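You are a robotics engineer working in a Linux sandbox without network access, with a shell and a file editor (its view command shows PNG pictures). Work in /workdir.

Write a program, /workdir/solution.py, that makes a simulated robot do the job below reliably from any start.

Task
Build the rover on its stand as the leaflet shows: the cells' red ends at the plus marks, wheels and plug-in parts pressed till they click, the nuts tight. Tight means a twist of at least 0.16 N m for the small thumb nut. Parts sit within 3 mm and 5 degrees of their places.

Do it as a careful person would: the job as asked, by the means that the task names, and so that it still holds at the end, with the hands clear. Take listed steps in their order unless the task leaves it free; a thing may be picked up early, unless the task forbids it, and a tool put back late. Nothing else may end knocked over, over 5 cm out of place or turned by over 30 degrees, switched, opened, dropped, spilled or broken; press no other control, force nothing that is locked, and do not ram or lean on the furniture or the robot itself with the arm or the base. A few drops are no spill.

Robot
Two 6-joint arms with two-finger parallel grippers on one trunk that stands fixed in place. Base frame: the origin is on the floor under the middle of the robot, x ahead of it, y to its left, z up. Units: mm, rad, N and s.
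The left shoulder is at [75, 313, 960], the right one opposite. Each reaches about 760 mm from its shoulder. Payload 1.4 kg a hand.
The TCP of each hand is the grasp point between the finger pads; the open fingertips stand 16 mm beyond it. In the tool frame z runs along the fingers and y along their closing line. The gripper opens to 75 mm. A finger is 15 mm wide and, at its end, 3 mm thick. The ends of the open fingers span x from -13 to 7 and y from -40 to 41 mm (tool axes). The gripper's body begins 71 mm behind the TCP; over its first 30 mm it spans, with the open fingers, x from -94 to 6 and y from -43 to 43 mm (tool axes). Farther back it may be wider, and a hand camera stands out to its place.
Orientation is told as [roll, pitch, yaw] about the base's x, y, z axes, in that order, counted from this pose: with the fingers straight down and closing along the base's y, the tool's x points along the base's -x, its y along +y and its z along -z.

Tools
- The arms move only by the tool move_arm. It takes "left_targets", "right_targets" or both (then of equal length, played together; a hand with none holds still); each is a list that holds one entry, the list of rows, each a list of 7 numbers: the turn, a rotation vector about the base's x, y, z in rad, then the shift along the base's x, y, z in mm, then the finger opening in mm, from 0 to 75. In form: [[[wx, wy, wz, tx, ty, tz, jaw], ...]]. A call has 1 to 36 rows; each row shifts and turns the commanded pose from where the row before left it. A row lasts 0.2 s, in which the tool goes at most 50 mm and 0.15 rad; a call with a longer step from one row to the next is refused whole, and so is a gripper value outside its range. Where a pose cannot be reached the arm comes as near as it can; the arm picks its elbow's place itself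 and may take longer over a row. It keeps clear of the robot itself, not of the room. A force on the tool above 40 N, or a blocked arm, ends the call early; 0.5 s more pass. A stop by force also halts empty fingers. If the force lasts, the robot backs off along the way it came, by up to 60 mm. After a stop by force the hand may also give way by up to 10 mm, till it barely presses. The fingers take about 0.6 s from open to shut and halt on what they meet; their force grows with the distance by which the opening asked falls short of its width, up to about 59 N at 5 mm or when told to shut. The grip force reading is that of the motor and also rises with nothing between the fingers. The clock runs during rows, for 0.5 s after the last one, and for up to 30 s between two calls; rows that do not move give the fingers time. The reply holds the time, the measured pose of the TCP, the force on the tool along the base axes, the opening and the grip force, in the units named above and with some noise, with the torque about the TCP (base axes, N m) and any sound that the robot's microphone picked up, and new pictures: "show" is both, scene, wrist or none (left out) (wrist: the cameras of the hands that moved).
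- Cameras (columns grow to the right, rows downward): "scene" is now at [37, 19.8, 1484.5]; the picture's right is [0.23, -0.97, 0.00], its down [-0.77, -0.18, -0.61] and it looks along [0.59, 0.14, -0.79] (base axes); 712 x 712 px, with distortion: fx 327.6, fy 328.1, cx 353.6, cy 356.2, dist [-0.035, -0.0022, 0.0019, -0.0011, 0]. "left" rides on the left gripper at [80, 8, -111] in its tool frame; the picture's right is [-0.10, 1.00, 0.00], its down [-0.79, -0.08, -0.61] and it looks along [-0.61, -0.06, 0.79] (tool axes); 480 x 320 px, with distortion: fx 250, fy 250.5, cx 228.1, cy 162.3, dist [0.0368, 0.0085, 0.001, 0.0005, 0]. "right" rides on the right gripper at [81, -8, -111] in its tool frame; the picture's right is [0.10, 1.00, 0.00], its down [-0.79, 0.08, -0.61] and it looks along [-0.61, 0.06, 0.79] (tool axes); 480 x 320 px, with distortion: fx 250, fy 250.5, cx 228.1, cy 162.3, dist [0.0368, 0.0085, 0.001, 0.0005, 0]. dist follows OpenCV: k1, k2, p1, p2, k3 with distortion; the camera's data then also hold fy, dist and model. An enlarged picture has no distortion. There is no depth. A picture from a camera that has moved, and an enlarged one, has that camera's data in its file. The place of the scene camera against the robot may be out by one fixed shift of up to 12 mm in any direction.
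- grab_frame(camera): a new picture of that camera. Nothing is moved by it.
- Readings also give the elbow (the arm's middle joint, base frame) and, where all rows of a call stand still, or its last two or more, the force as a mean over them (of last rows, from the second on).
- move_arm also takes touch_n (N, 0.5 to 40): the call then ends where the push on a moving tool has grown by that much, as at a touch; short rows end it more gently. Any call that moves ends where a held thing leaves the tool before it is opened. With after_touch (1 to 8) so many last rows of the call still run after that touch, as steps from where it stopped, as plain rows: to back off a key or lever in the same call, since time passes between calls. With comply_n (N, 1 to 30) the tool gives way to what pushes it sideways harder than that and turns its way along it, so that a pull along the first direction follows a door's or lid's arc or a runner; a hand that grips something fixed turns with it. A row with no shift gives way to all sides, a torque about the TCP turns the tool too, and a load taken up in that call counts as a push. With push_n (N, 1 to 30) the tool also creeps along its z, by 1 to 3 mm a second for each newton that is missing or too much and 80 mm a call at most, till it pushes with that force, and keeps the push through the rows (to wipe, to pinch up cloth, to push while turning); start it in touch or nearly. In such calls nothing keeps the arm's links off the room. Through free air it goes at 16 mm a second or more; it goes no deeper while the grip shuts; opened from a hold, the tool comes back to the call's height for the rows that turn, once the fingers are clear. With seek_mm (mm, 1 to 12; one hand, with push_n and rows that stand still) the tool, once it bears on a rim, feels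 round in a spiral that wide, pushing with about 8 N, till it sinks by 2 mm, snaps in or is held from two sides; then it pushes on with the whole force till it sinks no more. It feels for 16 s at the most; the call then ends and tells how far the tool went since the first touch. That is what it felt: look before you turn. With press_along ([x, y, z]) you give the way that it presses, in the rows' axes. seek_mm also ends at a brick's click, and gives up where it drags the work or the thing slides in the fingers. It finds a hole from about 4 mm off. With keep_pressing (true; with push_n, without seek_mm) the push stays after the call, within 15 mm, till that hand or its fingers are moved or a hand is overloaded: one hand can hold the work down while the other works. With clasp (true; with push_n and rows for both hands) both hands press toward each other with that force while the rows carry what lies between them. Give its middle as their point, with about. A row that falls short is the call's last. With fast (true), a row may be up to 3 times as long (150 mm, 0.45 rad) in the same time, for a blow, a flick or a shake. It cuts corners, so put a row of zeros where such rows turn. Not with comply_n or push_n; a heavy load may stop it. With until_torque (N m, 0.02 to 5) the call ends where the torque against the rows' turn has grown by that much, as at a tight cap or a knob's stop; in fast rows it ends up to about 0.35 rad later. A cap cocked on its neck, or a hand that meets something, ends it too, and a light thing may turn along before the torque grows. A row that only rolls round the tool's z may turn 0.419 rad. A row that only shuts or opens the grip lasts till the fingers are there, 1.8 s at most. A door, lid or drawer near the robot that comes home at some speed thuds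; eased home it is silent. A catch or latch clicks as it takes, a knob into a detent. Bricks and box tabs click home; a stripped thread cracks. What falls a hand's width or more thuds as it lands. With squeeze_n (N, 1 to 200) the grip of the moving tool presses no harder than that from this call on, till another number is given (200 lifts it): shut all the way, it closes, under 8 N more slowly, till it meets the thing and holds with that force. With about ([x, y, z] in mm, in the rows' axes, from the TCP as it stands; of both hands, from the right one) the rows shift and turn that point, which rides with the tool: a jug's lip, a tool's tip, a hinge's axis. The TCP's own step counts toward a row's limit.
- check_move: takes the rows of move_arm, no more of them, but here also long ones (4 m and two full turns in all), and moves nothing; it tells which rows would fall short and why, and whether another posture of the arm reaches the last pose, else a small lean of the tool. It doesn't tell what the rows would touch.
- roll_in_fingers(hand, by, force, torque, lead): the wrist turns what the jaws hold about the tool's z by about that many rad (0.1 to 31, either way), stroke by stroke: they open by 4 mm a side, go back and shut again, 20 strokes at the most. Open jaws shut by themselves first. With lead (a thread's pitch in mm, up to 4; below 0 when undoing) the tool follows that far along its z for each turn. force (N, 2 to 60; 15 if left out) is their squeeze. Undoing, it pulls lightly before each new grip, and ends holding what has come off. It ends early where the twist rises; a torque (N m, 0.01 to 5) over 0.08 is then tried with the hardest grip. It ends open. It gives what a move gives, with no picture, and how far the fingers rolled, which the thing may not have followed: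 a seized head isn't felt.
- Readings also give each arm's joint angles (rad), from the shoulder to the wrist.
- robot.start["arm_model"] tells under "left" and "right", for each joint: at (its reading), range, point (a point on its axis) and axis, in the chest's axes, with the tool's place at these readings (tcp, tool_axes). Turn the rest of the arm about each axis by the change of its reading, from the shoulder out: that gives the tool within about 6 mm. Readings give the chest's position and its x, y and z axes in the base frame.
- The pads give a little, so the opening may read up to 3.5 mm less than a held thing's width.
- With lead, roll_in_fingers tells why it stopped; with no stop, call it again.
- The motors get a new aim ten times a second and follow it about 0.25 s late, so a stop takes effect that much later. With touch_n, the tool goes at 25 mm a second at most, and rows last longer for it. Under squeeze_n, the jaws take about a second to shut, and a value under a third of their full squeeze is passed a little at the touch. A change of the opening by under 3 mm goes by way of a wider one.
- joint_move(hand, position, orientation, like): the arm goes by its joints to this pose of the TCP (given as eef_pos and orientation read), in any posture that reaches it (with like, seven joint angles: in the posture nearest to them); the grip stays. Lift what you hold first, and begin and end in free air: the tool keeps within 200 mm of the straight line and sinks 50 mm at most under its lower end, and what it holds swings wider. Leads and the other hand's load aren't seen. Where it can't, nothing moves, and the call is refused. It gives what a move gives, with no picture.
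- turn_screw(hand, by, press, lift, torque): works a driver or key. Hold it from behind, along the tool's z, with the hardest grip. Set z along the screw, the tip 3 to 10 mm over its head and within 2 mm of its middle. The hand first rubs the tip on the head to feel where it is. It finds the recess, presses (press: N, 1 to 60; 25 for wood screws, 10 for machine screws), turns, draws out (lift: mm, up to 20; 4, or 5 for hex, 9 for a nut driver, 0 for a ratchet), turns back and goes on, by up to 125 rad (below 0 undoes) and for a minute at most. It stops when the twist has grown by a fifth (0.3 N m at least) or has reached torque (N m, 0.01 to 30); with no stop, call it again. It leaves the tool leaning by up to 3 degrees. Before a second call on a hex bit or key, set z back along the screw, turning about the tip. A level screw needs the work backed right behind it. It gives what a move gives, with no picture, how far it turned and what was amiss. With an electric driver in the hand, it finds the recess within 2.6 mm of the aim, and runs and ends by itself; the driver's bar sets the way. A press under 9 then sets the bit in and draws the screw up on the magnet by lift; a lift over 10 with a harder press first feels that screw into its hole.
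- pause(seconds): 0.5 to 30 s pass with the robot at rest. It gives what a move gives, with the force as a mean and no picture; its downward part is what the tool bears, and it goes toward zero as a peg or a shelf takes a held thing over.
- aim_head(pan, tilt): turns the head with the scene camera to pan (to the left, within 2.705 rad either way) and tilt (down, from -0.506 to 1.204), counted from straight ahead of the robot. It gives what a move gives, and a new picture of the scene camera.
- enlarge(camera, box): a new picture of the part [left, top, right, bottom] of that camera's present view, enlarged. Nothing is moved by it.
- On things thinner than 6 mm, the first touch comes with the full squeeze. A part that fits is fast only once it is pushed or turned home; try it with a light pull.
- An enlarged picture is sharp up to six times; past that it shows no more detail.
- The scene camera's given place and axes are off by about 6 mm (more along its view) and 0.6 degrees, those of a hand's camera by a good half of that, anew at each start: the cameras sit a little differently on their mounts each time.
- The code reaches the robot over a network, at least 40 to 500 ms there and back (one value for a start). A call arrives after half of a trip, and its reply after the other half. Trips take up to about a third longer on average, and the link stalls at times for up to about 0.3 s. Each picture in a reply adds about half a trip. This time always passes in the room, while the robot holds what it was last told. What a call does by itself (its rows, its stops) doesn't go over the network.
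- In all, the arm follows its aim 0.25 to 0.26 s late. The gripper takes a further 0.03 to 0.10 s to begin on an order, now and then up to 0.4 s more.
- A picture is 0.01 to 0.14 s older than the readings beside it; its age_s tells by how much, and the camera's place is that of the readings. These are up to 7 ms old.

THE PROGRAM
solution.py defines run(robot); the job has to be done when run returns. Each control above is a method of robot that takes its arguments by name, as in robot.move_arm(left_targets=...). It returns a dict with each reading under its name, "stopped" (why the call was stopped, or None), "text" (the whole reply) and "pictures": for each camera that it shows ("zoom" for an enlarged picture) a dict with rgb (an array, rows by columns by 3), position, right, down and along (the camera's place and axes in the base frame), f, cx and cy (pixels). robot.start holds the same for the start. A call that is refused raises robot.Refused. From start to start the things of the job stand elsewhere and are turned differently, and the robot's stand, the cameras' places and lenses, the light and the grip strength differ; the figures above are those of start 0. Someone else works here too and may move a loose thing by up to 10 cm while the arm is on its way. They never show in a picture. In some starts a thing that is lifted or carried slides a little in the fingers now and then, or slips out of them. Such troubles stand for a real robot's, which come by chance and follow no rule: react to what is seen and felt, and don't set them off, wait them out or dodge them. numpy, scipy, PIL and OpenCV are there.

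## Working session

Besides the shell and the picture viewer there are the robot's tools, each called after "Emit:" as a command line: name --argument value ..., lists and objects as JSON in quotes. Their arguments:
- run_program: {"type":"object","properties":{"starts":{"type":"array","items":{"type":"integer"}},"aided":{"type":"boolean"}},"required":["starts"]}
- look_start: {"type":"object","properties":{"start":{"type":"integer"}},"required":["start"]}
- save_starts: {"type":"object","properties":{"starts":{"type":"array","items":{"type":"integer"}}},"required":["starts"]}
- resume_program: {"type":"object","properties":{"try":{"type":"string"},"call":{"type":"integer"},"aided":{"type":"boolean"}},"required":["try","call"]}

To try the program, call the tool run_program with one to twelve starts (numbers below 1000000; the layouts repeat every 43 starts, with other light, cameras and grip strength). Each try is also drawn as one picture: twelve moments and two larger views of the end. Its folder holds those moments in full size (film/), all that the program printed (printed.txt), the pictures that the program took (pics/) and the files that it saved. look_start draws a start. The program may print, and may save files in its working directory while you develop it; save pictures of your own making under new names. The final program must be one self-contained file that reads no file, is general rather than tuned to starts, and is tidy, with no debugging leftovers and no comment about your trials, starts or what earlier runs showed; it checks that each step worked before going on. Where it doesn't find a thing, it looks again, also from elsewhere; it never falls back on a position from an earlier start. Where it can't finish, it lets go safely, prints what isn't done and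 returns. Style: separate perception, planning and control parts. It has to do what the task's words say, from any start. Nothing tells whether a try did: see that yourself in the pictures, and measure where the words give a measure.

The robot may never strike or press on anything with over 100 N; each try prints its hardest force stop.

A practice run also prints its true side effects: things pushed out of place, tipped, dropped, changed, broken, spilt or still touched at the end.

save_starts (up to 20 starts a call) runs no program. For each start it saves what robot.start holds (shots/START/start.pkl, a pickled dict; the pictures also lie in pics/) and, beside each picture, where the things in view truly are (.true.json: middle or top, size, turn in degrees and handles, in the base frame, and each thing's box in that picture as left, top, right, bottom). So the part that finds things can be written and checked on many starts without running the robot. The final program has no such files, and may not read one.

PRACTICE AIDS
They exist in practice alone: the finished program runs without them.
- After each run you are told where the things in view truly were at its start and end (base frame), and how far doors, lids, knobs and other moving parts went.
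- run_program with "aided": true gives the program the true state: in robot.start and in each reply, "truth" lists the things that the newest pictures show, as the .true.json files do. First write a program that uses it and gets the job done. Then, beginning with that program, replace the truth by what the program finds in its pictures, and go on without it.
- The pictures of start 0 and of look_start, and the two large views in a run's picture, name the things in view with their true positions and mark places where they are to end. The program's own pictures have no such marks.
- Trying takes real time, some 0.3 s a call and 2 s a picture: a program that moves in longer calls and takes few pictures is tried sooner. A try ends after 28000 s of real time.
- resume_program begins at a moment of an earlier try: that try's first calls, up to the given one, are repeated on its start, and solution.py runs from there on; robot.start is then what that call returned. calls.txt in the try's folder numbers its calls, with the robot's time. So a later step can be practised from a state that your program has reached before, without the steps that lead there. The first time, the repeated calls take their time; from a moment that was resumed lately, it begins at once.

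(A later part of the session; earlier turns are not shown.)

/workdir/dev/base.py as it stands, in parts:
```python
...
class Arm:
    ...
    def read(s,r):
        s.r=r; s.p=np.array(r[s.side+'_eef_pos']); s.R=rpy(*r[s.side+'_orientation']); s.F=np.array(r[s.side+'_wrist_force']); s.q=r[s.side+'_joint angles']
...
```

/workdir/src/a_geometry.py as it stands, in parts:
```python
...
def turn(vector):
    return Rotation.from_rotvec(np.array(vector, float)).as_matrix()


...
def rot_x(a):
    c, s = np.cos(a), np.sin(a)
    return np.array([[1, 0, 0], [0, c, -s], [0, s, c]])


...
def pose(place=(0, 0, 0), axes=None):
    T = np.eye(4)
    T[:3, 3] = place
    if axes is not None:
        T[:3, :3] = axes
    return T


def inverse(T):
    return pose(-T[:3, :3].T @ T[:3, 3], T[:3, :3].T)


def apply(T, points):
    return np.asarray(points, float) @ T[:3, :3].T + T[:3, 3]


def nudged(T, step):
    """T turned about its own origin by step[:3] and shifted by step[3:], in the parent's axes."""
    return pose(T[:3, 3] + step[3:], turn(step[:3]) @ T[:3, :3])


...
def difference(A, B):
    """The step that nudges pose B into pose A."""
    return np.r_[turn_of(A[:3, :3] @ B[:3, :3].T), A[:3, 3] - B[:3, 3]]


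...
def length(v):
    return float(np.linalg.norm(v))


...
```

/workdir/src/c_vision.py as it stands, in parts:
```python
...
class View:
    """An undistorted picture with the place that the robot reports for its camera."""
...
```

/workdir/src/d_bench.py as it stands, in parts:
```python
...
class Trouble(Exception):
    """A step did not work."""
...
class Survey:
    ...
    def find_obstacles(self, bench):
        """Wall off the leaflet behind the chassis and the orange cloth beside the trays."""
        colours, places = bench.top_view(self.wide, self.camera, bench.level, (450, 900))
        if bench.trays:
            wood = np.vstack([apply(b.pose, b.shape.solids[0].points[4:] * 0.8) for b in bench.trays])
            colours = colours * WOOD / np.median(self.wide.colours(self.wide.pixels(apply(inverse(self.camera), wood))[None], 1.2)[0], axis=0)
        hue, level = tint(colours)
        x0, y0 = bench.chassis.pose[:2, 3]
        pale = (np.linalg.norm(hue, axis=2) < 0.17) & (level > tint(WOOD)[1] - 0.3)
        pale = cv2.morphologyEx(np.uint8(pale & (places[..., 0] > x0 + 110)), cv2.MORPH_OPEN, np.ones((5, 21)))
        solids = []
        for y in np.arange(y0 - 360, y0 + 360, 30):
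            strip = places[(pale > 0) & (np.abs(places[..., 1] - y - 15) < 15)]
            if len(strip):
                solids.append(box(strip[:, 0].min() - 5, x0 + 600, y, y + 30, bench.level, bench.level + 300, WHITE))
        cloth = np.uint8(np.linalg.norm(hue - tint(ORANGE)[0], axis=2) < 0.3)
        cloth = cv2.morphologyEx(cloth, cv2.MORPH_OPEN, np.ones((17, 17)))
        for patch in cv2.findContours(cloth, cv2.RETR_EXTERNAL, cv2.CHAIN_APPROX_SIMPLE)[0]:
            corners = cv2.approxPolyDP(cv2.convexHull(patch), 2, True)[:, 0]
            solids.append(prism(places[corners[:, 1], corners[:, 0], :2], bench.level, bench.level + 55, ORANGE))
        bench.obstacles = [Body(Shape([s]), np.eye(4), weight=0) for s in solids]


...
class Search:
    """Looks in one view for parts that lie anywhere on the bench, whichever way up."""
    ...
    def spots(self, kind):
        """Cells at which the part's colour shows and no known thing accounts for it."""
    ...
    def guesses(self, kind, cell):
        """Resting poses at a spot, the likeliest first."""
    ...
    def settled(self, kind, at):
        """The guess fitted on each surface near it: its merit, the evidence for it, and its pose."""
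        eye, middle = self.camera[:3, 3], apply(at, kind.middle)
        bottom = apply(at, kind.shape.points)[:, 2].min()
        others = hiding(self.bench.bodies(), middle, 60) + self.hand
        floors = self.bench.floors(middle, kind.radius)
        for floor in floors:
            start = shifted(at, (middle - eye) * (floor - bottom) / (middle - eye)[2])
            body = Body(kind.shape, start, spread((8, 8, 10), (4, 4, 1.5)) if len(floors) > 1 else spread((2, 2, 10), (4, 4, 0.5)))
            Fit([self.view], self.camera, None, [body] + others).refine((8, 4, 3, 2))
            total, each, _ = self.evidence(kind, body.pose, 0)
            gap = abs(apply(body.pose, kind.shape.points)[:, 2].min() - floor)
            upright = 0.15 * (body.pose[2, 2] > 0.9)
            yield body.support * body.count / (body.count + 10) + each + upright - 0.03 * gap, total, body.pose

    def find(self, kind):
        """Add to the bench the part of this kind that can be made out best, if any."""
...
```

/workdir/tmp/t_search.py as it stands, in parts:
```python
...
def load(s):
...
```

View /workdir/start0/pics/000_scene.png

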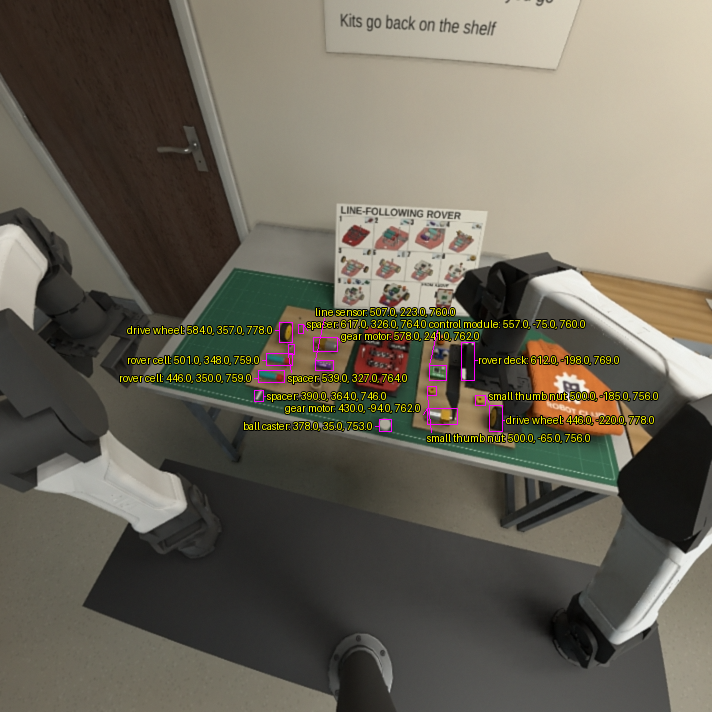

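View /workdir/tmp/s0.png

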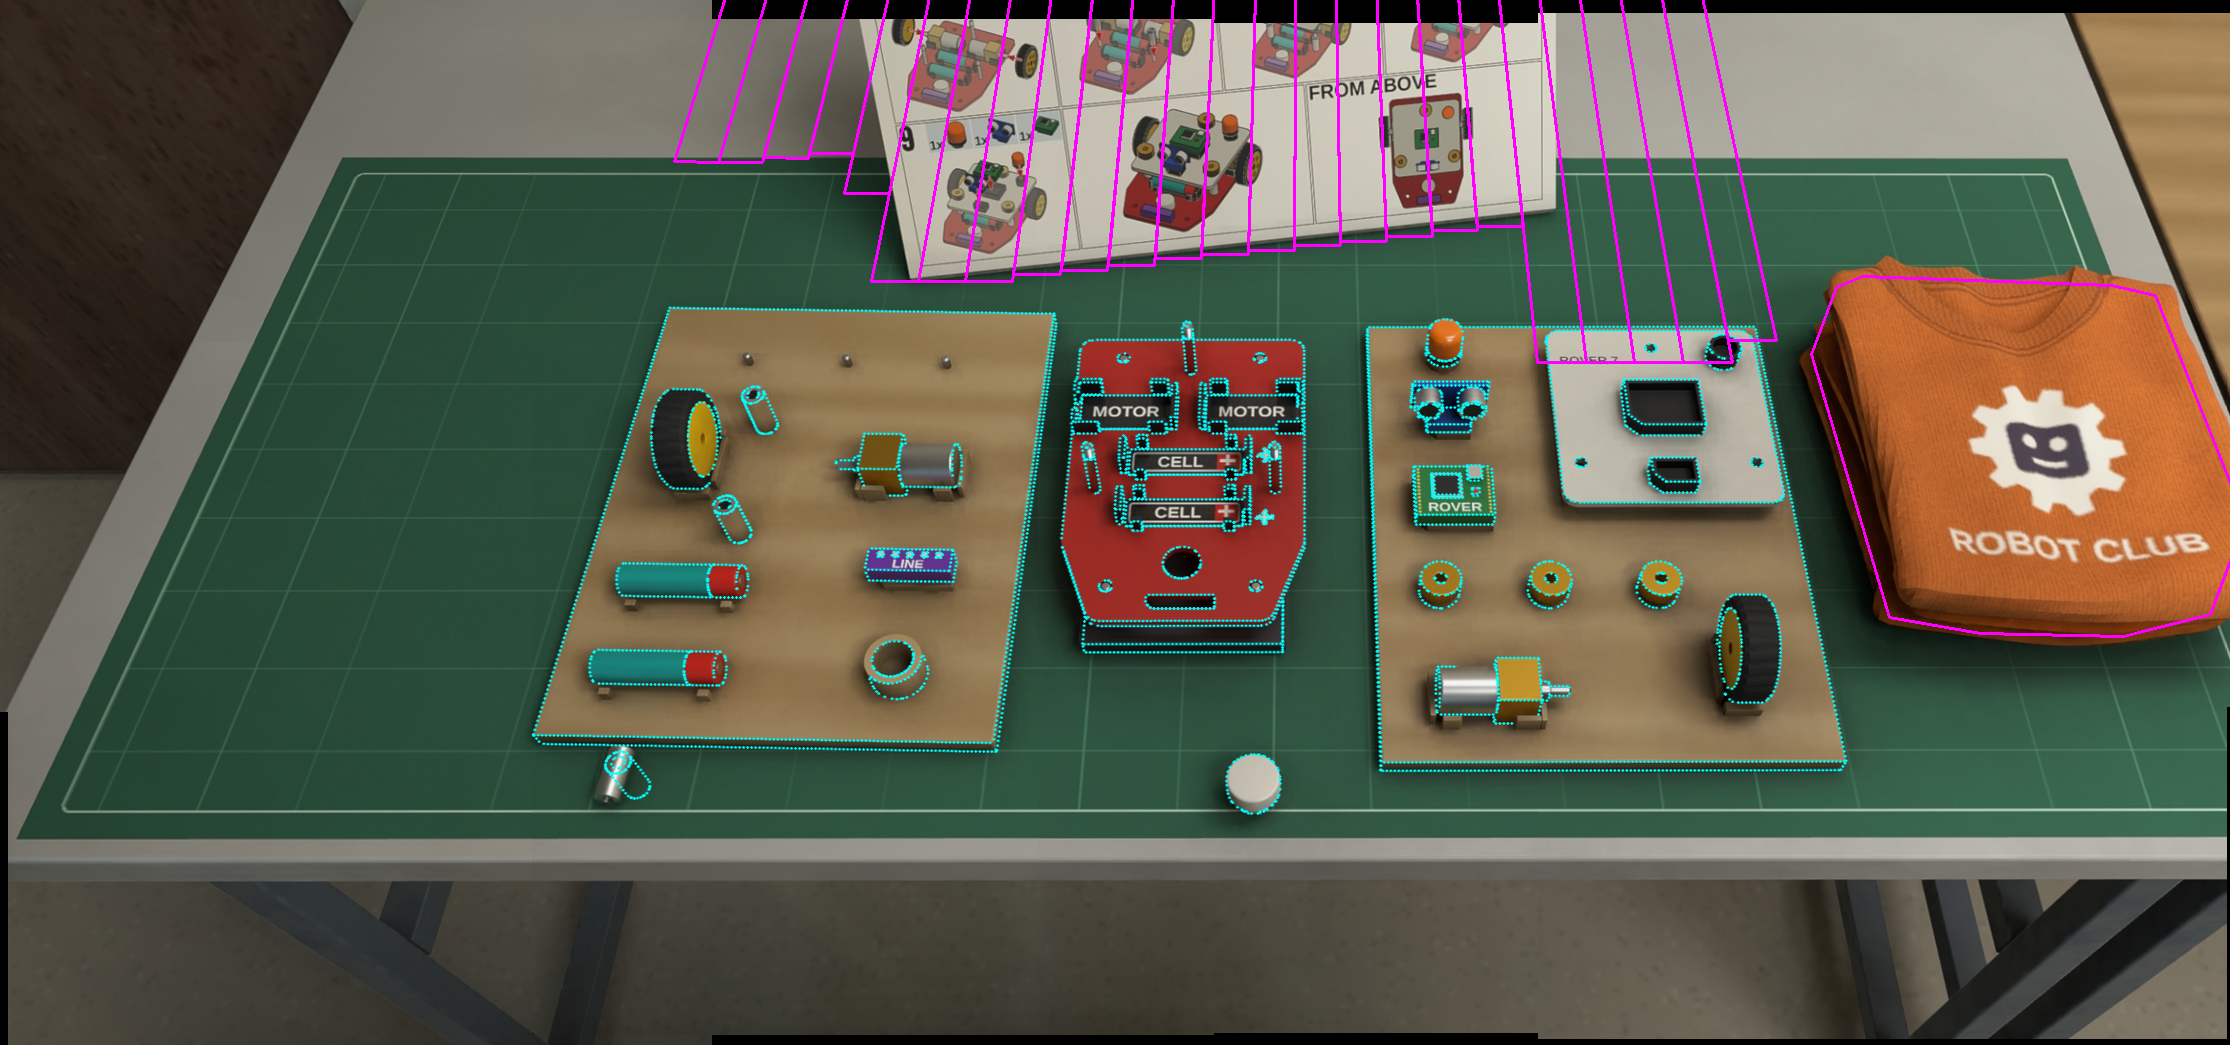

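```bash
cd /workdir; python3 - <<'E'
import pickle,json,numpy as np
log=pickle.load(open('runs/008_start0/log.pkl','rb'))
for t in log['truth'][-1]: print({k:(v) for k,v in t.items() if k not in('box',)})
s=pickle.load(open('shots/0/start.pkl','rb')); print(s.keys()); print(s['arm_model']['left'])
E
ls runs/008_start0 runs/006_start3; cat tmp/dyn2.py | head -60; cat tmp/finger.py | head -70
```

```text
{'name': 'gear motor', 'centre': [578.0, 241.0, 762.0], 'size': [25.0, 25.0, 69.0], 'yaw': -92.0, 'tilt': 90, 'foot_top_z': [750.0, 775.0]}
{'name': 'gear motor', 'centre': [430.0, -94.0, 762.0], 'size': [25.0, 25.0, 69.0], 'yaw': -89.0, 'tilt': 90, 'foot_top_z': [750.0, 775.0]}
{'name': 'spacer', 'centre': [539.0, 327.0, 764.0], 'size': [12.0, 12.0, 28.0], 'yaw': 66.0, 'tilt': 0, 'foot_top_z': [750.0, 778.0]}
{'name': 'spacer', 'centre': [617.0, 326.0, 764.0], 'size': [12.0, 12.0, 28.0], 'yaw': -12.0, 'tilt': 0, 'foot_top_z': [750.0, 778.0]}
{'name': 'spacer', 'centre': [390.0, 364.0, 746.0], 'size': [12.0, 12.0, 28.0], 'yaw': -93.0, 'tilt': 90, 'foot_top_z': [738.0, 755.0]}
{'name': 'rover deck', 'centre': [612.0, -198.0, 769.0], 'size': [124.0, 128.0, 15.0], 'yaw': -90.0, 'tilt': 0, 'foot_top_z': [762.0, 777.0]}
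{'name': 'rover cell', 'centre': [446.0, 350.0, 759.0], 'size': [65.0, 18.0, 18.0], 'yaw': -91.0, 'tilt': 9, 'foot_top_z': [749.0, 769.0]}
{'name': 'rover cell', 'centre': [501.0, 348.0, 759.0], 'size': [65.0, 18.0, 18.0], 'yaw': -91.0, 'tilt': 9, 'foot_top_z': [749.0, 769.0]}
{'name': 'ball caster', 'centre': [378.0, 35.0, 753.0], 'size': [27.0, 27.0, 26.0], 'yaw': 147.0, 'tilt': 0, 'foot_top_z': [740.0, 766.0]}
{'name': 'line sensor', 'centre': [507.0, 223.0, 760.0], 'size': [46.0, 14.0, 20.0], 'yaw': -91.0, 'tilt': 0, 'foot_top_z': [750.0, 770.0]}
{'name': 'drive wheel', 'centre': [584.0, 357.0, 778.0], 'size': [56.0, 56.0, 18.0], 'yaw': 179.0, 'tilt': 90, 'foot_top_z': [749.0, 807.0]}
{'name': 'drive wheel', 'centre': [446.0, -220.0, 778.0], 'size': [56.0, 56.0, 18.0], 'yaw': -180.0, 'tilt': 90, 'foot_top_z': [749.0, 807.0]}
{'name': 'small thumb nut', 'centre': [500.0, -65.0, 756.0], 'size': [23.0, 23.0, 13.0], 'yaw': -90.0, 'tilt': 0, 'foot_top_z': [750.0, 763.0]}
{'name': 'small thumb nut', 'centre': [500.0, -125.0, 756.0], 'size': [23.0, 23.0, 13.0], 'yaw': -90.0, 'tilt': 0, 'foot_top_z': [750.0, 763.0]}
{'name': 'small thumb nut', 'centre': [500.0, -185.0, 756.0], 'size': [23.0, 23.0, 13.0], 'yaw': -90.0, 'tilt': 0, 'foot_top_z': [750.0, 763.0]}
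{'name': 'control module', 'centre': [557.0, -75.0, 760.0], 'size': [44.0, 34.0, 19.0], 'yaw': -90.0, 'tilt': 0, 'foot_top_z': [750.0, 769.0]}
dict_keys(['stopped', 'text', 't', 'left_eef_pos', 'left_orientation', 'left_wrist_force', 'left_moment', 'left_gripper_width', 'left_grasp_force', 'left_joint angles', 'left_elbow', 'right_eef_pos', 'right_orientation', 'right_wrist_force', 'right_moment', 'right_gripper_width', 'right_grasp_force', 'right_joint angles', 'right_elbow', 'chest position', 'chest axes', 'head pan, tilt', 'pictures', 'arm_model'])
{'at': [-0.74089, 0.07138, 0.0, 1.57499, 1.47917, 1.58005, -0.7367], 'range': [[-2.58309, 3.01942], [-1.53589, 2.05949], [0.0, 0.0], [0.03491, 3.05433], [-1.53589, 1.53589], [0.03491, 3.10669], [-2.05949, 2.05949]], 'point': [[60.0, 300.0, -40.9], [74.8, 313.5, 0.0], [74.8, 313.5, 0.0], [88.7, 326.2, 263.3], [272.3, 494.1, 304.7], [302.3, 521.6, 231.3], [273.3, 495.6, 195.4]], 'axis': [[0.0, 0.0, -1.0], [-0.6749, 0.7379, 0.0], [0.0, 0.0, 0.0], [-0.6749, 0.7379, 0.0], [-0.6749, 0.7379, 0.0], [0.7378, 0.6748, 0.016], [-0.0056, -0.0176, 0.9998]], 'slides': [False, False, False, False, False, False, False], 'tcp': [230.1, 497.7, 64.1], 'tool_axes': [[-1.0, -0.0042, -0.0057], [-0.0043, 0.9998, 0.0176], [0.0056, 0.0176, -0.9998]]}
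runs/006_start3:
calls.txt
film
film.png
log.pkl
pics
printed.txt
solution.py

runs/008_start0:
calls.txt
film
film.png
log.pkl
pics
printed.txt
solution.py
import sys,pickle; sys.path[:0]=['dev','src']
from kin import *; from base import rpy; from plot import *
from scipy.optimize import least_squares
np.set_printoptions(precision=2,suppress=True,linewidth=200)
def jac(side,q):
    p,R=fk(side,q); J=[]
    for j in range(6):
        p2,R2=fk(side,q+np.eye(6)[j]*1e-5); J.append(np.r_[Rot.from_matrix(R2@R.T).as_rotvec(),(p2-p)/1000]/1e-5)
    return np.array(J).T
ims=[]
for c,(s,side) in enumerate(((3,'right'),(3,'left'),(4,'right'))):
    log=[l for l in pickle.load(open(f'runs/007_start{s}/log.pkl','rb')) if l[0]==side]
    st=pickle.load(open(f'shots/{s}/start.pkl','rb'))
    p=np.array(st[side+'_eef_pos']); R=rpy(*st[side+'_orientation'])
    Q=[];C=[];T=[];t=[]
    for _,rows,k,r in log:
        for row in rows: R=Rot.from_rotvec(row[:3]).as_matrix()@R; p=p+row[3:6]
        qc=ik(side,p,R); q=ik(side,np.array(r[side+'_eef_pos']),rpy(*r[side+'_orientation']))
        Q.append(q);C.append(qc);T.append(jac(side,q).T@np.r_[r[side+'_moment'],r.get(side+'_mean force',r[side+'_wrist_force'])]);t.append(r['t'])
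    Q=np.array(Q);C=np.array(C);T=np.array(T)
    print(s,side)
    for j in range(6):
        e=(C-Q)[:,j]; k=np.polyfit(e,T[:,j],1)
        def res(x):
            d,a,o=x; lag=(C[1:,j]-Q[:-1,j])*1000-o
            pred=np.clip(lag*a,-d,d)+o
            return (pred-e[1:]*1000)[np.abs(lag+o)<150]
        f=least_squares(res,[6,.8,0],loss='soft_l1')
        print('  j',j+1,'kp',k,'res',np.std(T[:,j]-np.polyval(k,e)).round(3),'sdT',T[:,j].std().round(3),' backlash',f.x,'rms',f.fun.std().round(2))
        if c<2:
            lag=(C[1:,j]-Q[:-1,j])*1000; m=np.abs(lag)<70
            ims.append(panel([e[1:][m]*1000],xs=[lag[m]],lines=False,title=f'{s}{side} j{j+1} lag after vs before'))
grid(ims,3,'tmp/a.png')
import sys,pickle,json; sys.path[:0]=['dev','src']
from bundle import *; from overlay import *; from mont import mont
VAL={};USED={}
def P(n,d): USED[n]=d; return VAL.get(n,d)
DARK=(52,52,54)
def finger():
    secs=[]
    for k,(z,x0,x1,y0,y1) in enumerate([(16,-5,5,0.2,2.2),(14,-7.5,6.3,0,2.8),(-12,-32.5,6.3,.8,7.5),(-42,-62,6.3,2.8,20),(-54,-86,6.3,3.3,25),(-68,-88,6.3,3.5,25)]):
        z=P(f'z{k}',z); x0=P(f'xa{k}',x0); x1=P(f'xb{k}',x1); y0=P(f'ya{k}',y0); y1=P(f'yb{k}',y1)
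        secs.append([(x,y,z) for x in (x0,x1) for y in (y0,y1)])
    return [Solid(secs[k]+secs[k+1],DARK) for k in range(5)]
def groups():
    F=finger()
    return {'f1':F,'f2':[Solid(s.points*[1,-1,1],DARK) for s in F],'body':[box(-94,6,-43,43,-100,-68,None,plain=True)],'table':[box(-3000,3000,-3000,3000,0,1,(125,120,100),plain=True,shiny=True)]}

if __name__=='__main__':
    G={k:Shape(v) for k,v in groups().items()}
    data={}; ims=[]
    for s in (3,16):
        log=pickle.load(open(f'runs/006_start{s}/log.pkl','rb'))
        for side in ('left','right'):
            ll=[l for l in log if l[0] in('own','ownz') and l[3][0]==side]
            cam=inverse(pose(ll[0][3][2],ll[0][3][3]))@View(ll[0][1]).reported
            obj={'body':np.eye(4),'table':cam@pose((0,0,1000))}; only=[]
            for i,l in enumerate(ll):
                obj[f'f1#{i//2}']=pose((0,[75,40,12,0][i//2]/2,0)); obj[f'f2#{i//2}']=pose((0,-[75,40,12,0][i//2]/2,0)); only.append(['body','table',f'f1#{i//2}',f'f2#{i//2}'])
            B=[Body(G[k.split('#')[0]],obj[k],weight=0 if k in('table','body') else 1) for k in only[0]]
            f=Fit([View(ll[0][1])],cam,spread(.35,3),B).refine((20,12,6,3))
            data[s,side]=dict(obj=obj,free={k:spread(0,0) for k in obj},cams=[dict(pics=[l[1] for l in ll],only=only,T=f.camera,T0=cam,spread=spread(.2,2))])
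    for s in range(20):
        d=pickle.load(open(f'shots/{s}/start.pkl','rb')); import base
        for side in ('left','right'):
            p=d['pictures'][side]; cam=inverse(pose(d[side+'_eef_pos'],base.rpy(*d[side+'_orientation'])))@View(p).reported
            obj={'f1':pose((0,37.5,0)),'f2':pose((0,-37.5,0)),'body':np.eye(4),'table':cam@pose((0,0,1000))}
            B=[Body(G[k],t,weight=0 if k in('table','body') else 1) for k,t in obj.items()]
            f=Fit([View(p)],cam,spread(.35,3),B).refine((20,12,6,3))
            if f.eye.support>.5: data[s,side,0]=dict(obj=obj,free={k:spread(0,0) for k in obj},cams=[dict(pics=[p],only=[list(obj)],T=f.camera,T0=cam,spread=spread(.2,2))])
    r=bundle(data,groups,fixed=('z0','xb1','z5','xa0','xa2','xa4','xa5','xb2','xb4'),reaches=(6,5,4,3,3,2,2,2),prior=1,VAL=VAL,USED=USED)
    print('; '.join(f'{n} {v:.2f}'+('?' if e>.3 else '') for n,(v,e) in r.items()))
    E=[]
    for k,d in data.items():
        c=d['cams'][0]; e=difference(c['T'],c['T0'])*[57,57,57,1,1,1]; E.append(e)
        if k[0] in (1,3,14,16): print(k,e,c['T0'][:3,3])
    print(len(E),np.mean(E,0),np.std(E,0))
```

```bash
cd /workdir; python3 - <<'E'
import re
s=open('src/d_bench.py').read()
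s=s.replace("""            upright = 0.15 * (body.pose[2, 2] > 0.9)
""","""            upright = 0.15 * (body.pose[2, 2] > 0.9 and kind is not SPACER)
""")
s=s.replace("""        pale = cv2.morphologyEx(np.uint8(pale & (places[..., 0] > x0 + 110)), cv2.MORPH_OPEN, np.ones((5, 21)))
""","""        for tray in bench.trays:
            corners, local = tray.shape.solids[0].points[:, :2], apply(inverse(tray.pose), places)[..., :2]
            pale &= np.any((local < corners.min(axis=0) - 25) | (local > corners.max(axis=0) + 25), axis=2)
        pale = cv2.morphologyEx(np.uint8(pale & (places[..., 0] > x0 + 110)), cv2.MORPH_OPEN, np.ones((5, 21)))
""")
open('src/d_bench.py','w').write(s)
E
export OMP_NUM_THREADS=1; python3 tmp/t_survey.py 0 6 11 & python3 tmp/dyn2.py; wait
```

```text
3 right
  j 1 kp [-0.54  0.02] res 0.198 sdT 0.198  backlash [ 2.75  0.57 -1.08] rms 1.36
  j 2 kp [19.05  0.08] res 0.357 sdT 0.377  backlash [ 8.45  0.86 -1.6 ] rms 2.08
  j 3 kp [-39.89   0.11] res 0.7 sdT 0.764  backlash [10.61  0.72  0.11] rms 4.18
  j 4 kp [23.19  0.09] res 0.513 sdT 0.535  backlash [9.56 0.93 0.64] rms 3.45
  j 5 kp [-4.27 -0.  ] res 0.068 sdT 0.071  backlash [6.48 0.89 0.11] rms 2.49
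  j 6 kp [-3.38  0.  ] res 0.07 sdT 0.072  backlash [ 6.    0.63 -0.33] rms 2.13
3 left
  j 1 kp [-13.69  -0.08] res 0.178 sdT 0.182  backlash [ 2.69  1.12 -1.57] rms 1.32
  j 2 kp [13.65  0.11] res 0.237 sdT 0.265  backlash [15.21  0.91 -3.44] rms 2.96
  j 3 kp [-27.52   0.29] res 0.469 sdT 0.55  backlash [16.73  0.74  4.63] rms 5.91
  j 4 kp [28.04  0.24] res 0.358 sdT 0.43  backlash [12.52  0.94 -0.04] rms 4.77
  j 5 kp [0.71 0.01] res 0.072 sdT 0.072  backlash [ 4.05  0.99 -3.58] rms 1.38
  j 6 kp [-1.03  0.04] res 0.057 sdT 0.057  backlash [5.71 0.88 0.15] rms 1.45
4 right
  j 1 kp [-0.13  0.02] res 0.196 sdT 0.196  backlash [2.91 0.92 1.86] rms 1.18
  j 2 kp [10.47  0.07] res 0.293 sdT 0.299  backlash [ 7.89  1.02 -0.77] rms 1.98
  j 3 kp [-29.26  -0.03] res 0.595 sdT 0.616  backlash [ 5.69  0.7  -0.59] rms 3.7
  j 4 kp [14.91 -0.07] res 0.445 sdT 0.454  backlash [8.1  0.74 1.63] rms 2.89
  j 5 kp [-2.03 -0.01] res 0.059 sdT 0.06  backlash [3.55 0.87 3.21] rms 2.08
  j 6 kp [-4.65  0.01] res 0.067 sdT 0.07  backlash [4.64 0.91 1.01] rms 1.66
0 chassis [567.9  64.7 784.9] 0.1 14 4.0s
    5.0s lacking []
    caster [-0.4, 0.1, 0.2] 1 1 1.79
    spacer [0.7, -0.0, 0.2] 0 0 1.48
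    spacer [0.6, -0.2, 0.2] 0 0 1.56
    spacer [0.0, -0.8, 0.1] 90 -175 1.1
6 chassis [516.   21.7 779.7] -0.1 14 3.9s
    3.7s lacking []
    caster [-0.2, -0.2, 0.5] 73 -110 1.54
    spacer [0.2, -0.6, 0.1] 0 -3 1.62
    spacer [0.1, -0.5, 0.1] 0 6 1.62
    spacer [18.0, 8.2, -7.8] 2 0 1.12
11 chassis [417.3  73.1 782.3] 0.1 14 3.5s
    3.2s lacking []
    caster [-0.2, -0.1, 0.2] 0 -1 1.78
    spacer [0.3, 0.0, 0.2] 0 0 1.56
    spacer [-0.1, -0.6, 0.2] 0 -1 1.42
    spacer [3.9, 9.1, -7.7] 5 0 1.11
```

```bash
cd /workdir; export OMP_NUM_THREADS=1; cat > tmp/dbg2.py <<'E'
import sys; sys.path[:0]=['dev','src','tmp']
from t_search import *
for s in map(int,sys.argv[1:]):
    view,cam,bench,T=load(s); se=Search(view,cam,bench); se.find(CASTER)
    for cell in list(se.spots(SPACER))[:5]:
        fits=[f for at in se.guesses(SPACER,cell) for f in se.settled(SPACER,at)]
        fits.sort(key=lambda f:-f[0])
        print(s,[(round(float(m),2),int(t),int(np.degrees(np.arccos(abs(at[2,2])))),int(min(length(c-at[:3,3]) for n,c,_ in T if n=='spacer'))) for m,t,at in fits[:5]])
E
python3 tmp/dbg2.py 0 6 11 1 4
```

```text
0 [(1.1, 115, 89, 0), (1.08, 108, 89, 0), (1.05, 84, 0, 13)]
0 [(1.1, 115, 89, 0), (1.08, 109, 89, 0), (1.05, 84, 0, 14)]
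0 [(1.48, 80, 0, 0)]
0 [(1.56, 70, 0, 0)]
0 [(1.03, 109, 86, 10), (1.02, 79, 0, 12), (0.97, 104, 89, 4), (0.94, 107, 86, 4), (0.87, 111, 85, 10)]
6 [(1.11, 45, 3, 21), (1.08, 49, 2, 18), (1.04, 101, 86, 16), (1.02, 106, 84, 16), (1.0, 92, 89, 2)]
6 [(1.62, 75, 0, 0), (1.16, 111, 84, 18), (1.11, 107, 80, 18), (1.0, 102, 88, 7), (0.95, 103, 88, 7)]
6 [(1.62, 77, 0, 0)]
6 []
6 []
11 [(1.08, 61, 1, 21), (1.05, 66, 0, 31), (0.97, 106, 89, 0), (0.94, 114, 89, 0)]
11 [(1.56, 90, 0, 0)]
11 [(1.42, 94, 0, 0)]
11 []
11 [(1.08, 63, 5, 22), (1.06, 66, 0, 31), (0.68, 71, 89, 6), (0.66, 86, 86, 4), (0.56, 85, 87, 16)]
1 [(1.59, 112, 0, 0)]
1 [(1.64, 99, 0, 0), (1.57, 99, 6, 13)]
1 [(0.62, 122, 1, 445), (0.59, 126, 0, 445)]
1 [(0.82, 166, 0, 252), (0.65, 207, 89, 254), (0.64, 210, 89, 254), (0.46, 188, 89, 253), (0.42, 186, 89, 253)]
1 [(0.64, 137, 1, 415), (0.61, 134, 0, 415)]
4 [(1.06, 120, 0, 671)]
4 []
4 [(1.59, 75, 0, 0)]
4 [(1.58, 79, 0, 0)]
4 [(1.4, 67, 0, 0)]
```

```bash
cd /workdir; python3 - <<'E'
s=open('src/d_bench.py').read()
s=s.replace("""            upright = 0.15 * (body.pose[2, 2] > 0.9 and kind is not SPACER)
""","""            upright = (-0.25 if kind is SPACER else 0.15) * (body.pose[2, 2] > 0.9)
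""")
open('src/d_bench.py','w').write(s)
E
cat > src/e_arm.py <<'E'
from d_bench import *


# ======================================================================
# The arms: kinematics, and what the hand cameras teach about their errors
# ======================================================================

class Linkage:
    """The six joints of one arm, as its motors reckon them."""

    SHOULDER, UPPER_ARM, FOREARM, WRIST, TOOL = 20.0, 264.0, (-60.0, 0, 245.0), 74.0, (44.0, 0, 166.3)

    def __init__(self, start, name):
        model = start["arm_model"][name]
        self.sign = 1 if name == "right" else -1
        self.ranges = np.array([r for r in model["range"] if r[1] > r[0]])
        self.base = np.array(start["chest position"]) + [*model["point"][0][:2], 0]

    def chain(self, q):
        """The tool's pose, and a point on each joint's axis with that axis."""
        place, R, points, axes = self.base, np.eye(3), [], []
        for angle, axis, link in zip(q, (self.sign * Z, Y, Y, Y, self.sign * X, Y),
                                     (self.SHOULDER * X, self.UPPER_ARM * Z, self.FOREARM, self.WRIST * Z, 0 * Z, 0 * Z)):
            points.append(place)
            axes.append(R @ axis)
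            R = R @ (rot_x if axis[0] else rot_y if axis[1] else rot_z)(angle * axis.sum())
            place = place + R @ link
        R = R @ rot_x(-self.sign * np.pi / 2)
        return pose(place + R @ self.TOOL, R), np.array(points), np.array(axes)

    def tool(self, q):
        return self.chain(q)[0]

    def joints(self, T):
        """The joint angles for one pose or an array of them; a pose out of reach gives a straight elbow."""
        s, R = self.sign, T[..., :3, :3]
        x, y, z = np.moveaxis(T[..., :3, 3] - R @ self.TOOL - self.base, -1, 0)
        swing = np.arctan2(y, x)
        M = R @ rot_x(s * np.pi / 2)
        c, n = np.cos(swing)[..., None], np.sin(swing)[..., None]
        outward, sideways = c * M[..., 0, :] + n * M[..., 1, :], c * M[..., 1, :] - n * M[..., 0, :]
        slope = np.arctan2(s * outward[..., 1], s * M[..., 2, 1]) % (2 * np.pi)
        out, up = np.hypot(x, y) - self.SHOULDER - self.WRIST * np.sin(slope), z - self.WRIST * np.cos(slope)
        a, b = self.UPPER_ARM, length(self.FOREARM)
        bend = np.arccos(np.clip((out ** 2 + up ** 2 - a * a - b * b) / (2 * a * b), -1, 1))
        lift = np.arctan2(out, up) - np.arctan2(b * np.sin(bend), a + b * np.cos(bend))
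        elbow = bend + self.straight_elbow()
        return np.stack([s * swing, lift, elbow, slope - lift - elbow, np.arccos(np.clip(sideways[..., 1], -1, 1)),
                         np.arctan2(s * sideways[..., 0], -s * sideways[..., 2])], axis=-1)

    def straight_elbow(self):
        return np.arctan2(-self.FOREARM[0], self.FOREARM[2])

    def margin(self, q):
        """How far, in rad, a posture keeps from the joints' stops and from singular postures."""
        stops = np.minimum(q - self.ranges[:, 0], self.ranges[:, 1] - q).min(axis=-1)
        return np.min([stops, (q[..., 2] - self.straight_elbow() - 0.25) / 2, (np.sin(q[..., 4]) - 0.35) / 2], axis=0)


class Calibration:
    """A Kalman filter for where the tool truly is on the bench, given the motors' angles.

    Its state: joint offsets, the joints' sag per N m, the base's turn and shift, and a local turn and
    shift of the tool, which fades as the tool moves on.
    """

    OFFSET, SAG, BASE, LOCAL = (slice(k, k + 6) for k in (0, 6, 12, 18))
    DEVIATION = np.r_[np.radians([0.8, 0.8, 0.8, 2.5, 2.5, 2.8, 0.2, 0.2, 0.2, 1, 1, 1, 0.7, 0.7, 0.7]), 10, 10, 12,
                      np.radians([0.25] * 3), [1.2] * 3]
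    MASSES = np.array([0, 0.8, 0.6, 0.4, 0.4, 1.0])

    def __init__(self, linkage):
        self.linkage, self.last = linkage, None
        self.state, self.doubt = np.zeros(24), np.diag(self.DEVIATION ** 2)

    def loads(self, q):
        """The torque of the arm's weight about each joint."""
        T, points, axes = self.linkage.chain(q)
        middles = (points + np.vstack([points[1:], T[:3, 3]])) / 2
        return np.array([np.cross(self.MASSES[j:] @ (middles[j:] - points[j]), -9.81e-3 * Z) @ axes[j] for j in range(6)])

    def bent(self, q):
        return self.state[self.OFFSET] + self.state[self.SAG] * self.loads(q)

    def base(self):
        return nudged(pose(self.linkage.base), self.state[self.BASE]) @ pose(-self.linkage.base)

    def tool(self, q):
        return nudged(self.base() @ self.linkage.tool(q + self.bent(q)), self.state[self.LOCAL])

    def joints(self, T):
        """The motor angles that bring the tool to one pose, or to each of an array of poses."""
        T = np.array(T)
        T[..., :3, :3] = turn(-self.state[self.LOCAL][:3]) @ T[..., :3, :3]
        T[..., :3, 3] -= self.state[self.LOCAL][3:]
        q = self.linkage.joints(inverse(self.base()) @ T)
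        if q.ndim == 1:
            return q - self.bent(q - self.bent(q))
        return q - self.bent(np.array([0, 0.6, 1.2, 1.1, 1.57, 0]))

    def arrive(self, q):
        """Let the local error fade by the way that the tool has come."""
        T = self.linkage.tool(q)
        if self.last is not None:
            step = difference(T, self.last)
            fade = np.ones(24)
            fade[self.LOCAL] = np.exp(-(length(step[3:]) + 200 * length(step[:3]) + 8) / 200)
            self.state = self.state * fade
            self.doubt = self.doubt * np.outer(fade, fade) + np.diag((1 - fade ** 2) * self.DEVIATION ** 2)
        self.last = T

    def effects(self, q, place):
        """How each number of the state turns and shifts a frame that the tool carries at a place."""
        T, points, axes = self.linkage.chain(q + self.bent(q))
        joints = np.c_[axes, np.cross(axes, place - points)].T
        rigid = [np.block([[np.eye(3), np.zeros((3, 3))], [np.cross(np.eye(3), place - about).T, np.eye(3)]])
                 for about in (self.linkage.base, T[:3, 3])]
        return np.hstack([joints, joints * self.loads(q), *rigid])

    def spread(self, q, place):
        effects = self.effects(q, place)
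        return effects @ self.doubt @ effects.T

    def learn(self, q, mount, seen, doubt):
        """Take in where a fit, begun from this filter's own guess, has found the camera."""
        before, prior = self.state.copy(), self.doubt
        for _ in range(3):
            camera = self.tool(q) @ mount
            effects = self.effects(q, camera[:3, 3])
            expected = effects @ prior @ effects.T
            gain = prior @ effects.T @ np.linalg.inv(expected)
            self.state = before + gain @ (difference(seen, camera) + effects @ (self.state - before))
        self.doubt = prior - gain @ (expected - doubt) @ gain.T


# ======================================================================
# Control: moving an arm against the friction in its joints
# ======================================================================

class Arm:
    """One arm with its gripper. Poses are true poses of the tool on the bench.

    Friction lets each joint trail its aim by up to a play; slack is where the aim now stands within that play.
    """

    PLAY = np.array([3.0, 11, 12, 10, 5, 5.5]) / 1000
    LONGEST_CALL = 36

    def __init__(self, robot, name):
        self.robot, self.name = robot, name
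        self.linkage = Linkage(robot.start, name)
        self.calibration = Calibration(self.linkage)
        self.play, self.slack, self.jaw = self.PLAY.copy(), np.zeros(6), WIDEST_JAW
        self.read(robot.start)
        self.mount = inverse(self.linkage.tool(self.q)) @ View(robot.start["pictures"][name]).reported

    def read(self, reply):
        self.reply = reply
        axes = Rotation.from_euler("xyz", reply[self.name + "_orientation"]).as_matrix() @ np.diag([-1.0, 1, -1])
        self.q = self.linkage.joints(pose(reply[self.name + "_eef_pos"], axes))
        self.width = reply[self.name + "_gripper_width"]
        self.force = np.array(reply.get(self.name + "_mean force", reply[self.name + "_wrist_force"]))

    @property
    def pose(self):
        return self.calibration.tool(self.q)

    def send(self, rows, **options):
        rows = [[float(v) for v in row] for row in rows]
        self.read(self.robot.move_arm(**{self.name + "_targets": [rows]}, show="none", **options))
        return self.reply

    def rows_for(self, path):
        """Rows that lead the joints through a path, each joint's aim ahead of it by its play."""
        at, rows = self.q.copy(), []
        last = self.linkage.tool(at + self.slack)
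        for q in path:
            moving = np.abs(q - at) > 0.0006
            self.slack = np.where(moving, np.sign(q - at) * self.play, self.slack)
            at = np.where(moving, q, at)
            aim = self.linkage.tool(at + self.slack)
            step = difference(aim, last)
            n = int(max(length(step[:3]) / 0.145, length(step[3:]) / 48)) + 1
            rows += [[*step / n, self.jaw]] * n
            last = aim
        return rows

    def follow(self, path, rest=0, **options):
        """Go through a path of joint angles and rest for some rows; tell whether nothing stopped the arm."""
        rows = self.rows_for(path) + [[0] * 6 + [self.jaw]] * rest
        for k in range(0, len(rows), self.LONGEST_CALL):
            if self.send(rows[k:k + self.LONGEST_CALL], **options)["stopped"]:
                self.slack[:] = 0
                return False
        return True

    def line(self, goal, pace, start=None):
        """Joint angles along the straight way to a pose, pace mm apart."""
        start = self.pose if start is None else start
        step = difference(goal, start)
        n = int(max(length(step[3:]), 300 * length(step[:3])) / pace) + 1
        return [self.calibration.joints(nudged(start, step * k / n)) for k in range(1, n + 1)]

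    def sweep(self, goal, start=None):
        """Joint angles evenly spaced from one posture to another."""
        start = self.q if start is None else start
        n = int(np.max(np.abs(goal - start) * [13, 13, 9, 7, 7, 7])) + 1
        return list(np.linspace(start, goal, n + 1)[1:])

    def go(self, goal, pace=25, rest=0, **options):
        return self.follow(self.line(goal, pace), rest, **options)

    def settle(self, goal, within=0.5, tries=4):
        """Bring the tool to a pose nearby, in free air, and learn the joints' play from what is left."""
        for _ in range(tries):
            miss = difference(goal, self.pose)
            if length(miss[3:]) < within and length(miss[:3]) < 0.008:
                return
            path, start, slack = self.line(goal, 5), self.q, self.slack
            if not self.follow(path, 1):
                raise Trouble("the hand met something")
            way = np.sign(self.slack)
            turned = (np.abs(path[-1] - start) > 0.0006) & (way != np.sign(slack))
            self.play = np.clip(self.play + 0.2 * turned * way * (path[-1] - self.q), 0.4 * self.PLAY, 2 * self.PLAY)
            self.slack = way * self.play

    def grip(self, opening, squeeze=200, rest=0):
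        self.jaw = float(np.clip(opening, 0, WIDEST_JAW))
        return self.send([[0] * 6 + [self.jaw]] * (1 + rest), squeeze_n=squeeze)
E
cat > tmp/t_arm.py <<'E'
import sys,pickle; sys.path[:0]=['dev','src']
from e_arm import *
import kin,time
np.set_printoptions(precision=3,suppress=True,linewidth=200)
class R: start=pickle.load(open('shots/0/start.pkl','rb'))
for n in ('left','right'):
    a=Arm(R,n); print(a.q,np.delete(R.start[n+'_joint angles'],2),a.pose[:3,3],a.mount[:3,3],a.linkage.base)
    c=a.calibration; c.state=np.random.randn(24)*c.DEVIATION; T=c.tool(a.q); print(c.joints(T)-a.q)
    E=c.effects(a.q,(T@a.mount)[:3,3]); s=c.state.copy(); N=[]
    for k in range(24):
        c.state=s+np.eye(24)[k]*1e-5; N.append(difference(c.tool(a.q)@a.mount,T@a.mount)/1e-5)
    print(np.abs(np.array(N).T-E).max(0)/np.abs(E).max(0).clip(1e-3)); t=time.time(); [c.joints(T) for _ in range(100)]; print(time.time()-t)
E
python3 tmp/t_arm.py; cat runs/007_start3/calls.txt | head -8
```

```text
[-0.74   0.072  1.575  1.479  1.58  -0.737] [-0.74   0.072  1.574  1.48   1.58  -0.737] [ 230.2  497.7 1024. ] [  81.027    8.231 -110.883] [ 60.  300.1 960. ]
[ 0. -0.  0. -0.  0. -0.]
[0.101 0.119 0.116 0.196 0.156 0.205 0.    0.119 0.116 0.196 0.156 0.205 0.072 0.111 0.095 0.    0.    0.    0.129 0.232 0.315 0.    0.    0.   ]
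0.19271302223205566
[0.578 0.343 1.415 1.378 1.563 0.576] [0.578 0.342 1.415 1.379 1.562 0.576] [ 318.4 -101.2  981.6] [  80.618   -8.134 -111.678] [  60.  -299.9  960. ]
[ 0. -0. -0.  0. -0.  0.]
[0.075 0.071 0.117 0.151 0.271 0.093 0.    0.071 0.117 0.151 0.271 0.093 0.097 0.105 0.075 0.    0.    0.    0.127 0.127 0.151 0.    0.    0.   ]
0.20168447494506836
1 0.9 s move_arm
2 4.2 s move_arm
3 5.8 s move_arm
4 6.8 s move_arm
5 8.7 s move_arm
6 9.7 s move_arm
7 11.5 s move_arm
8 12.9 s move_arm
```

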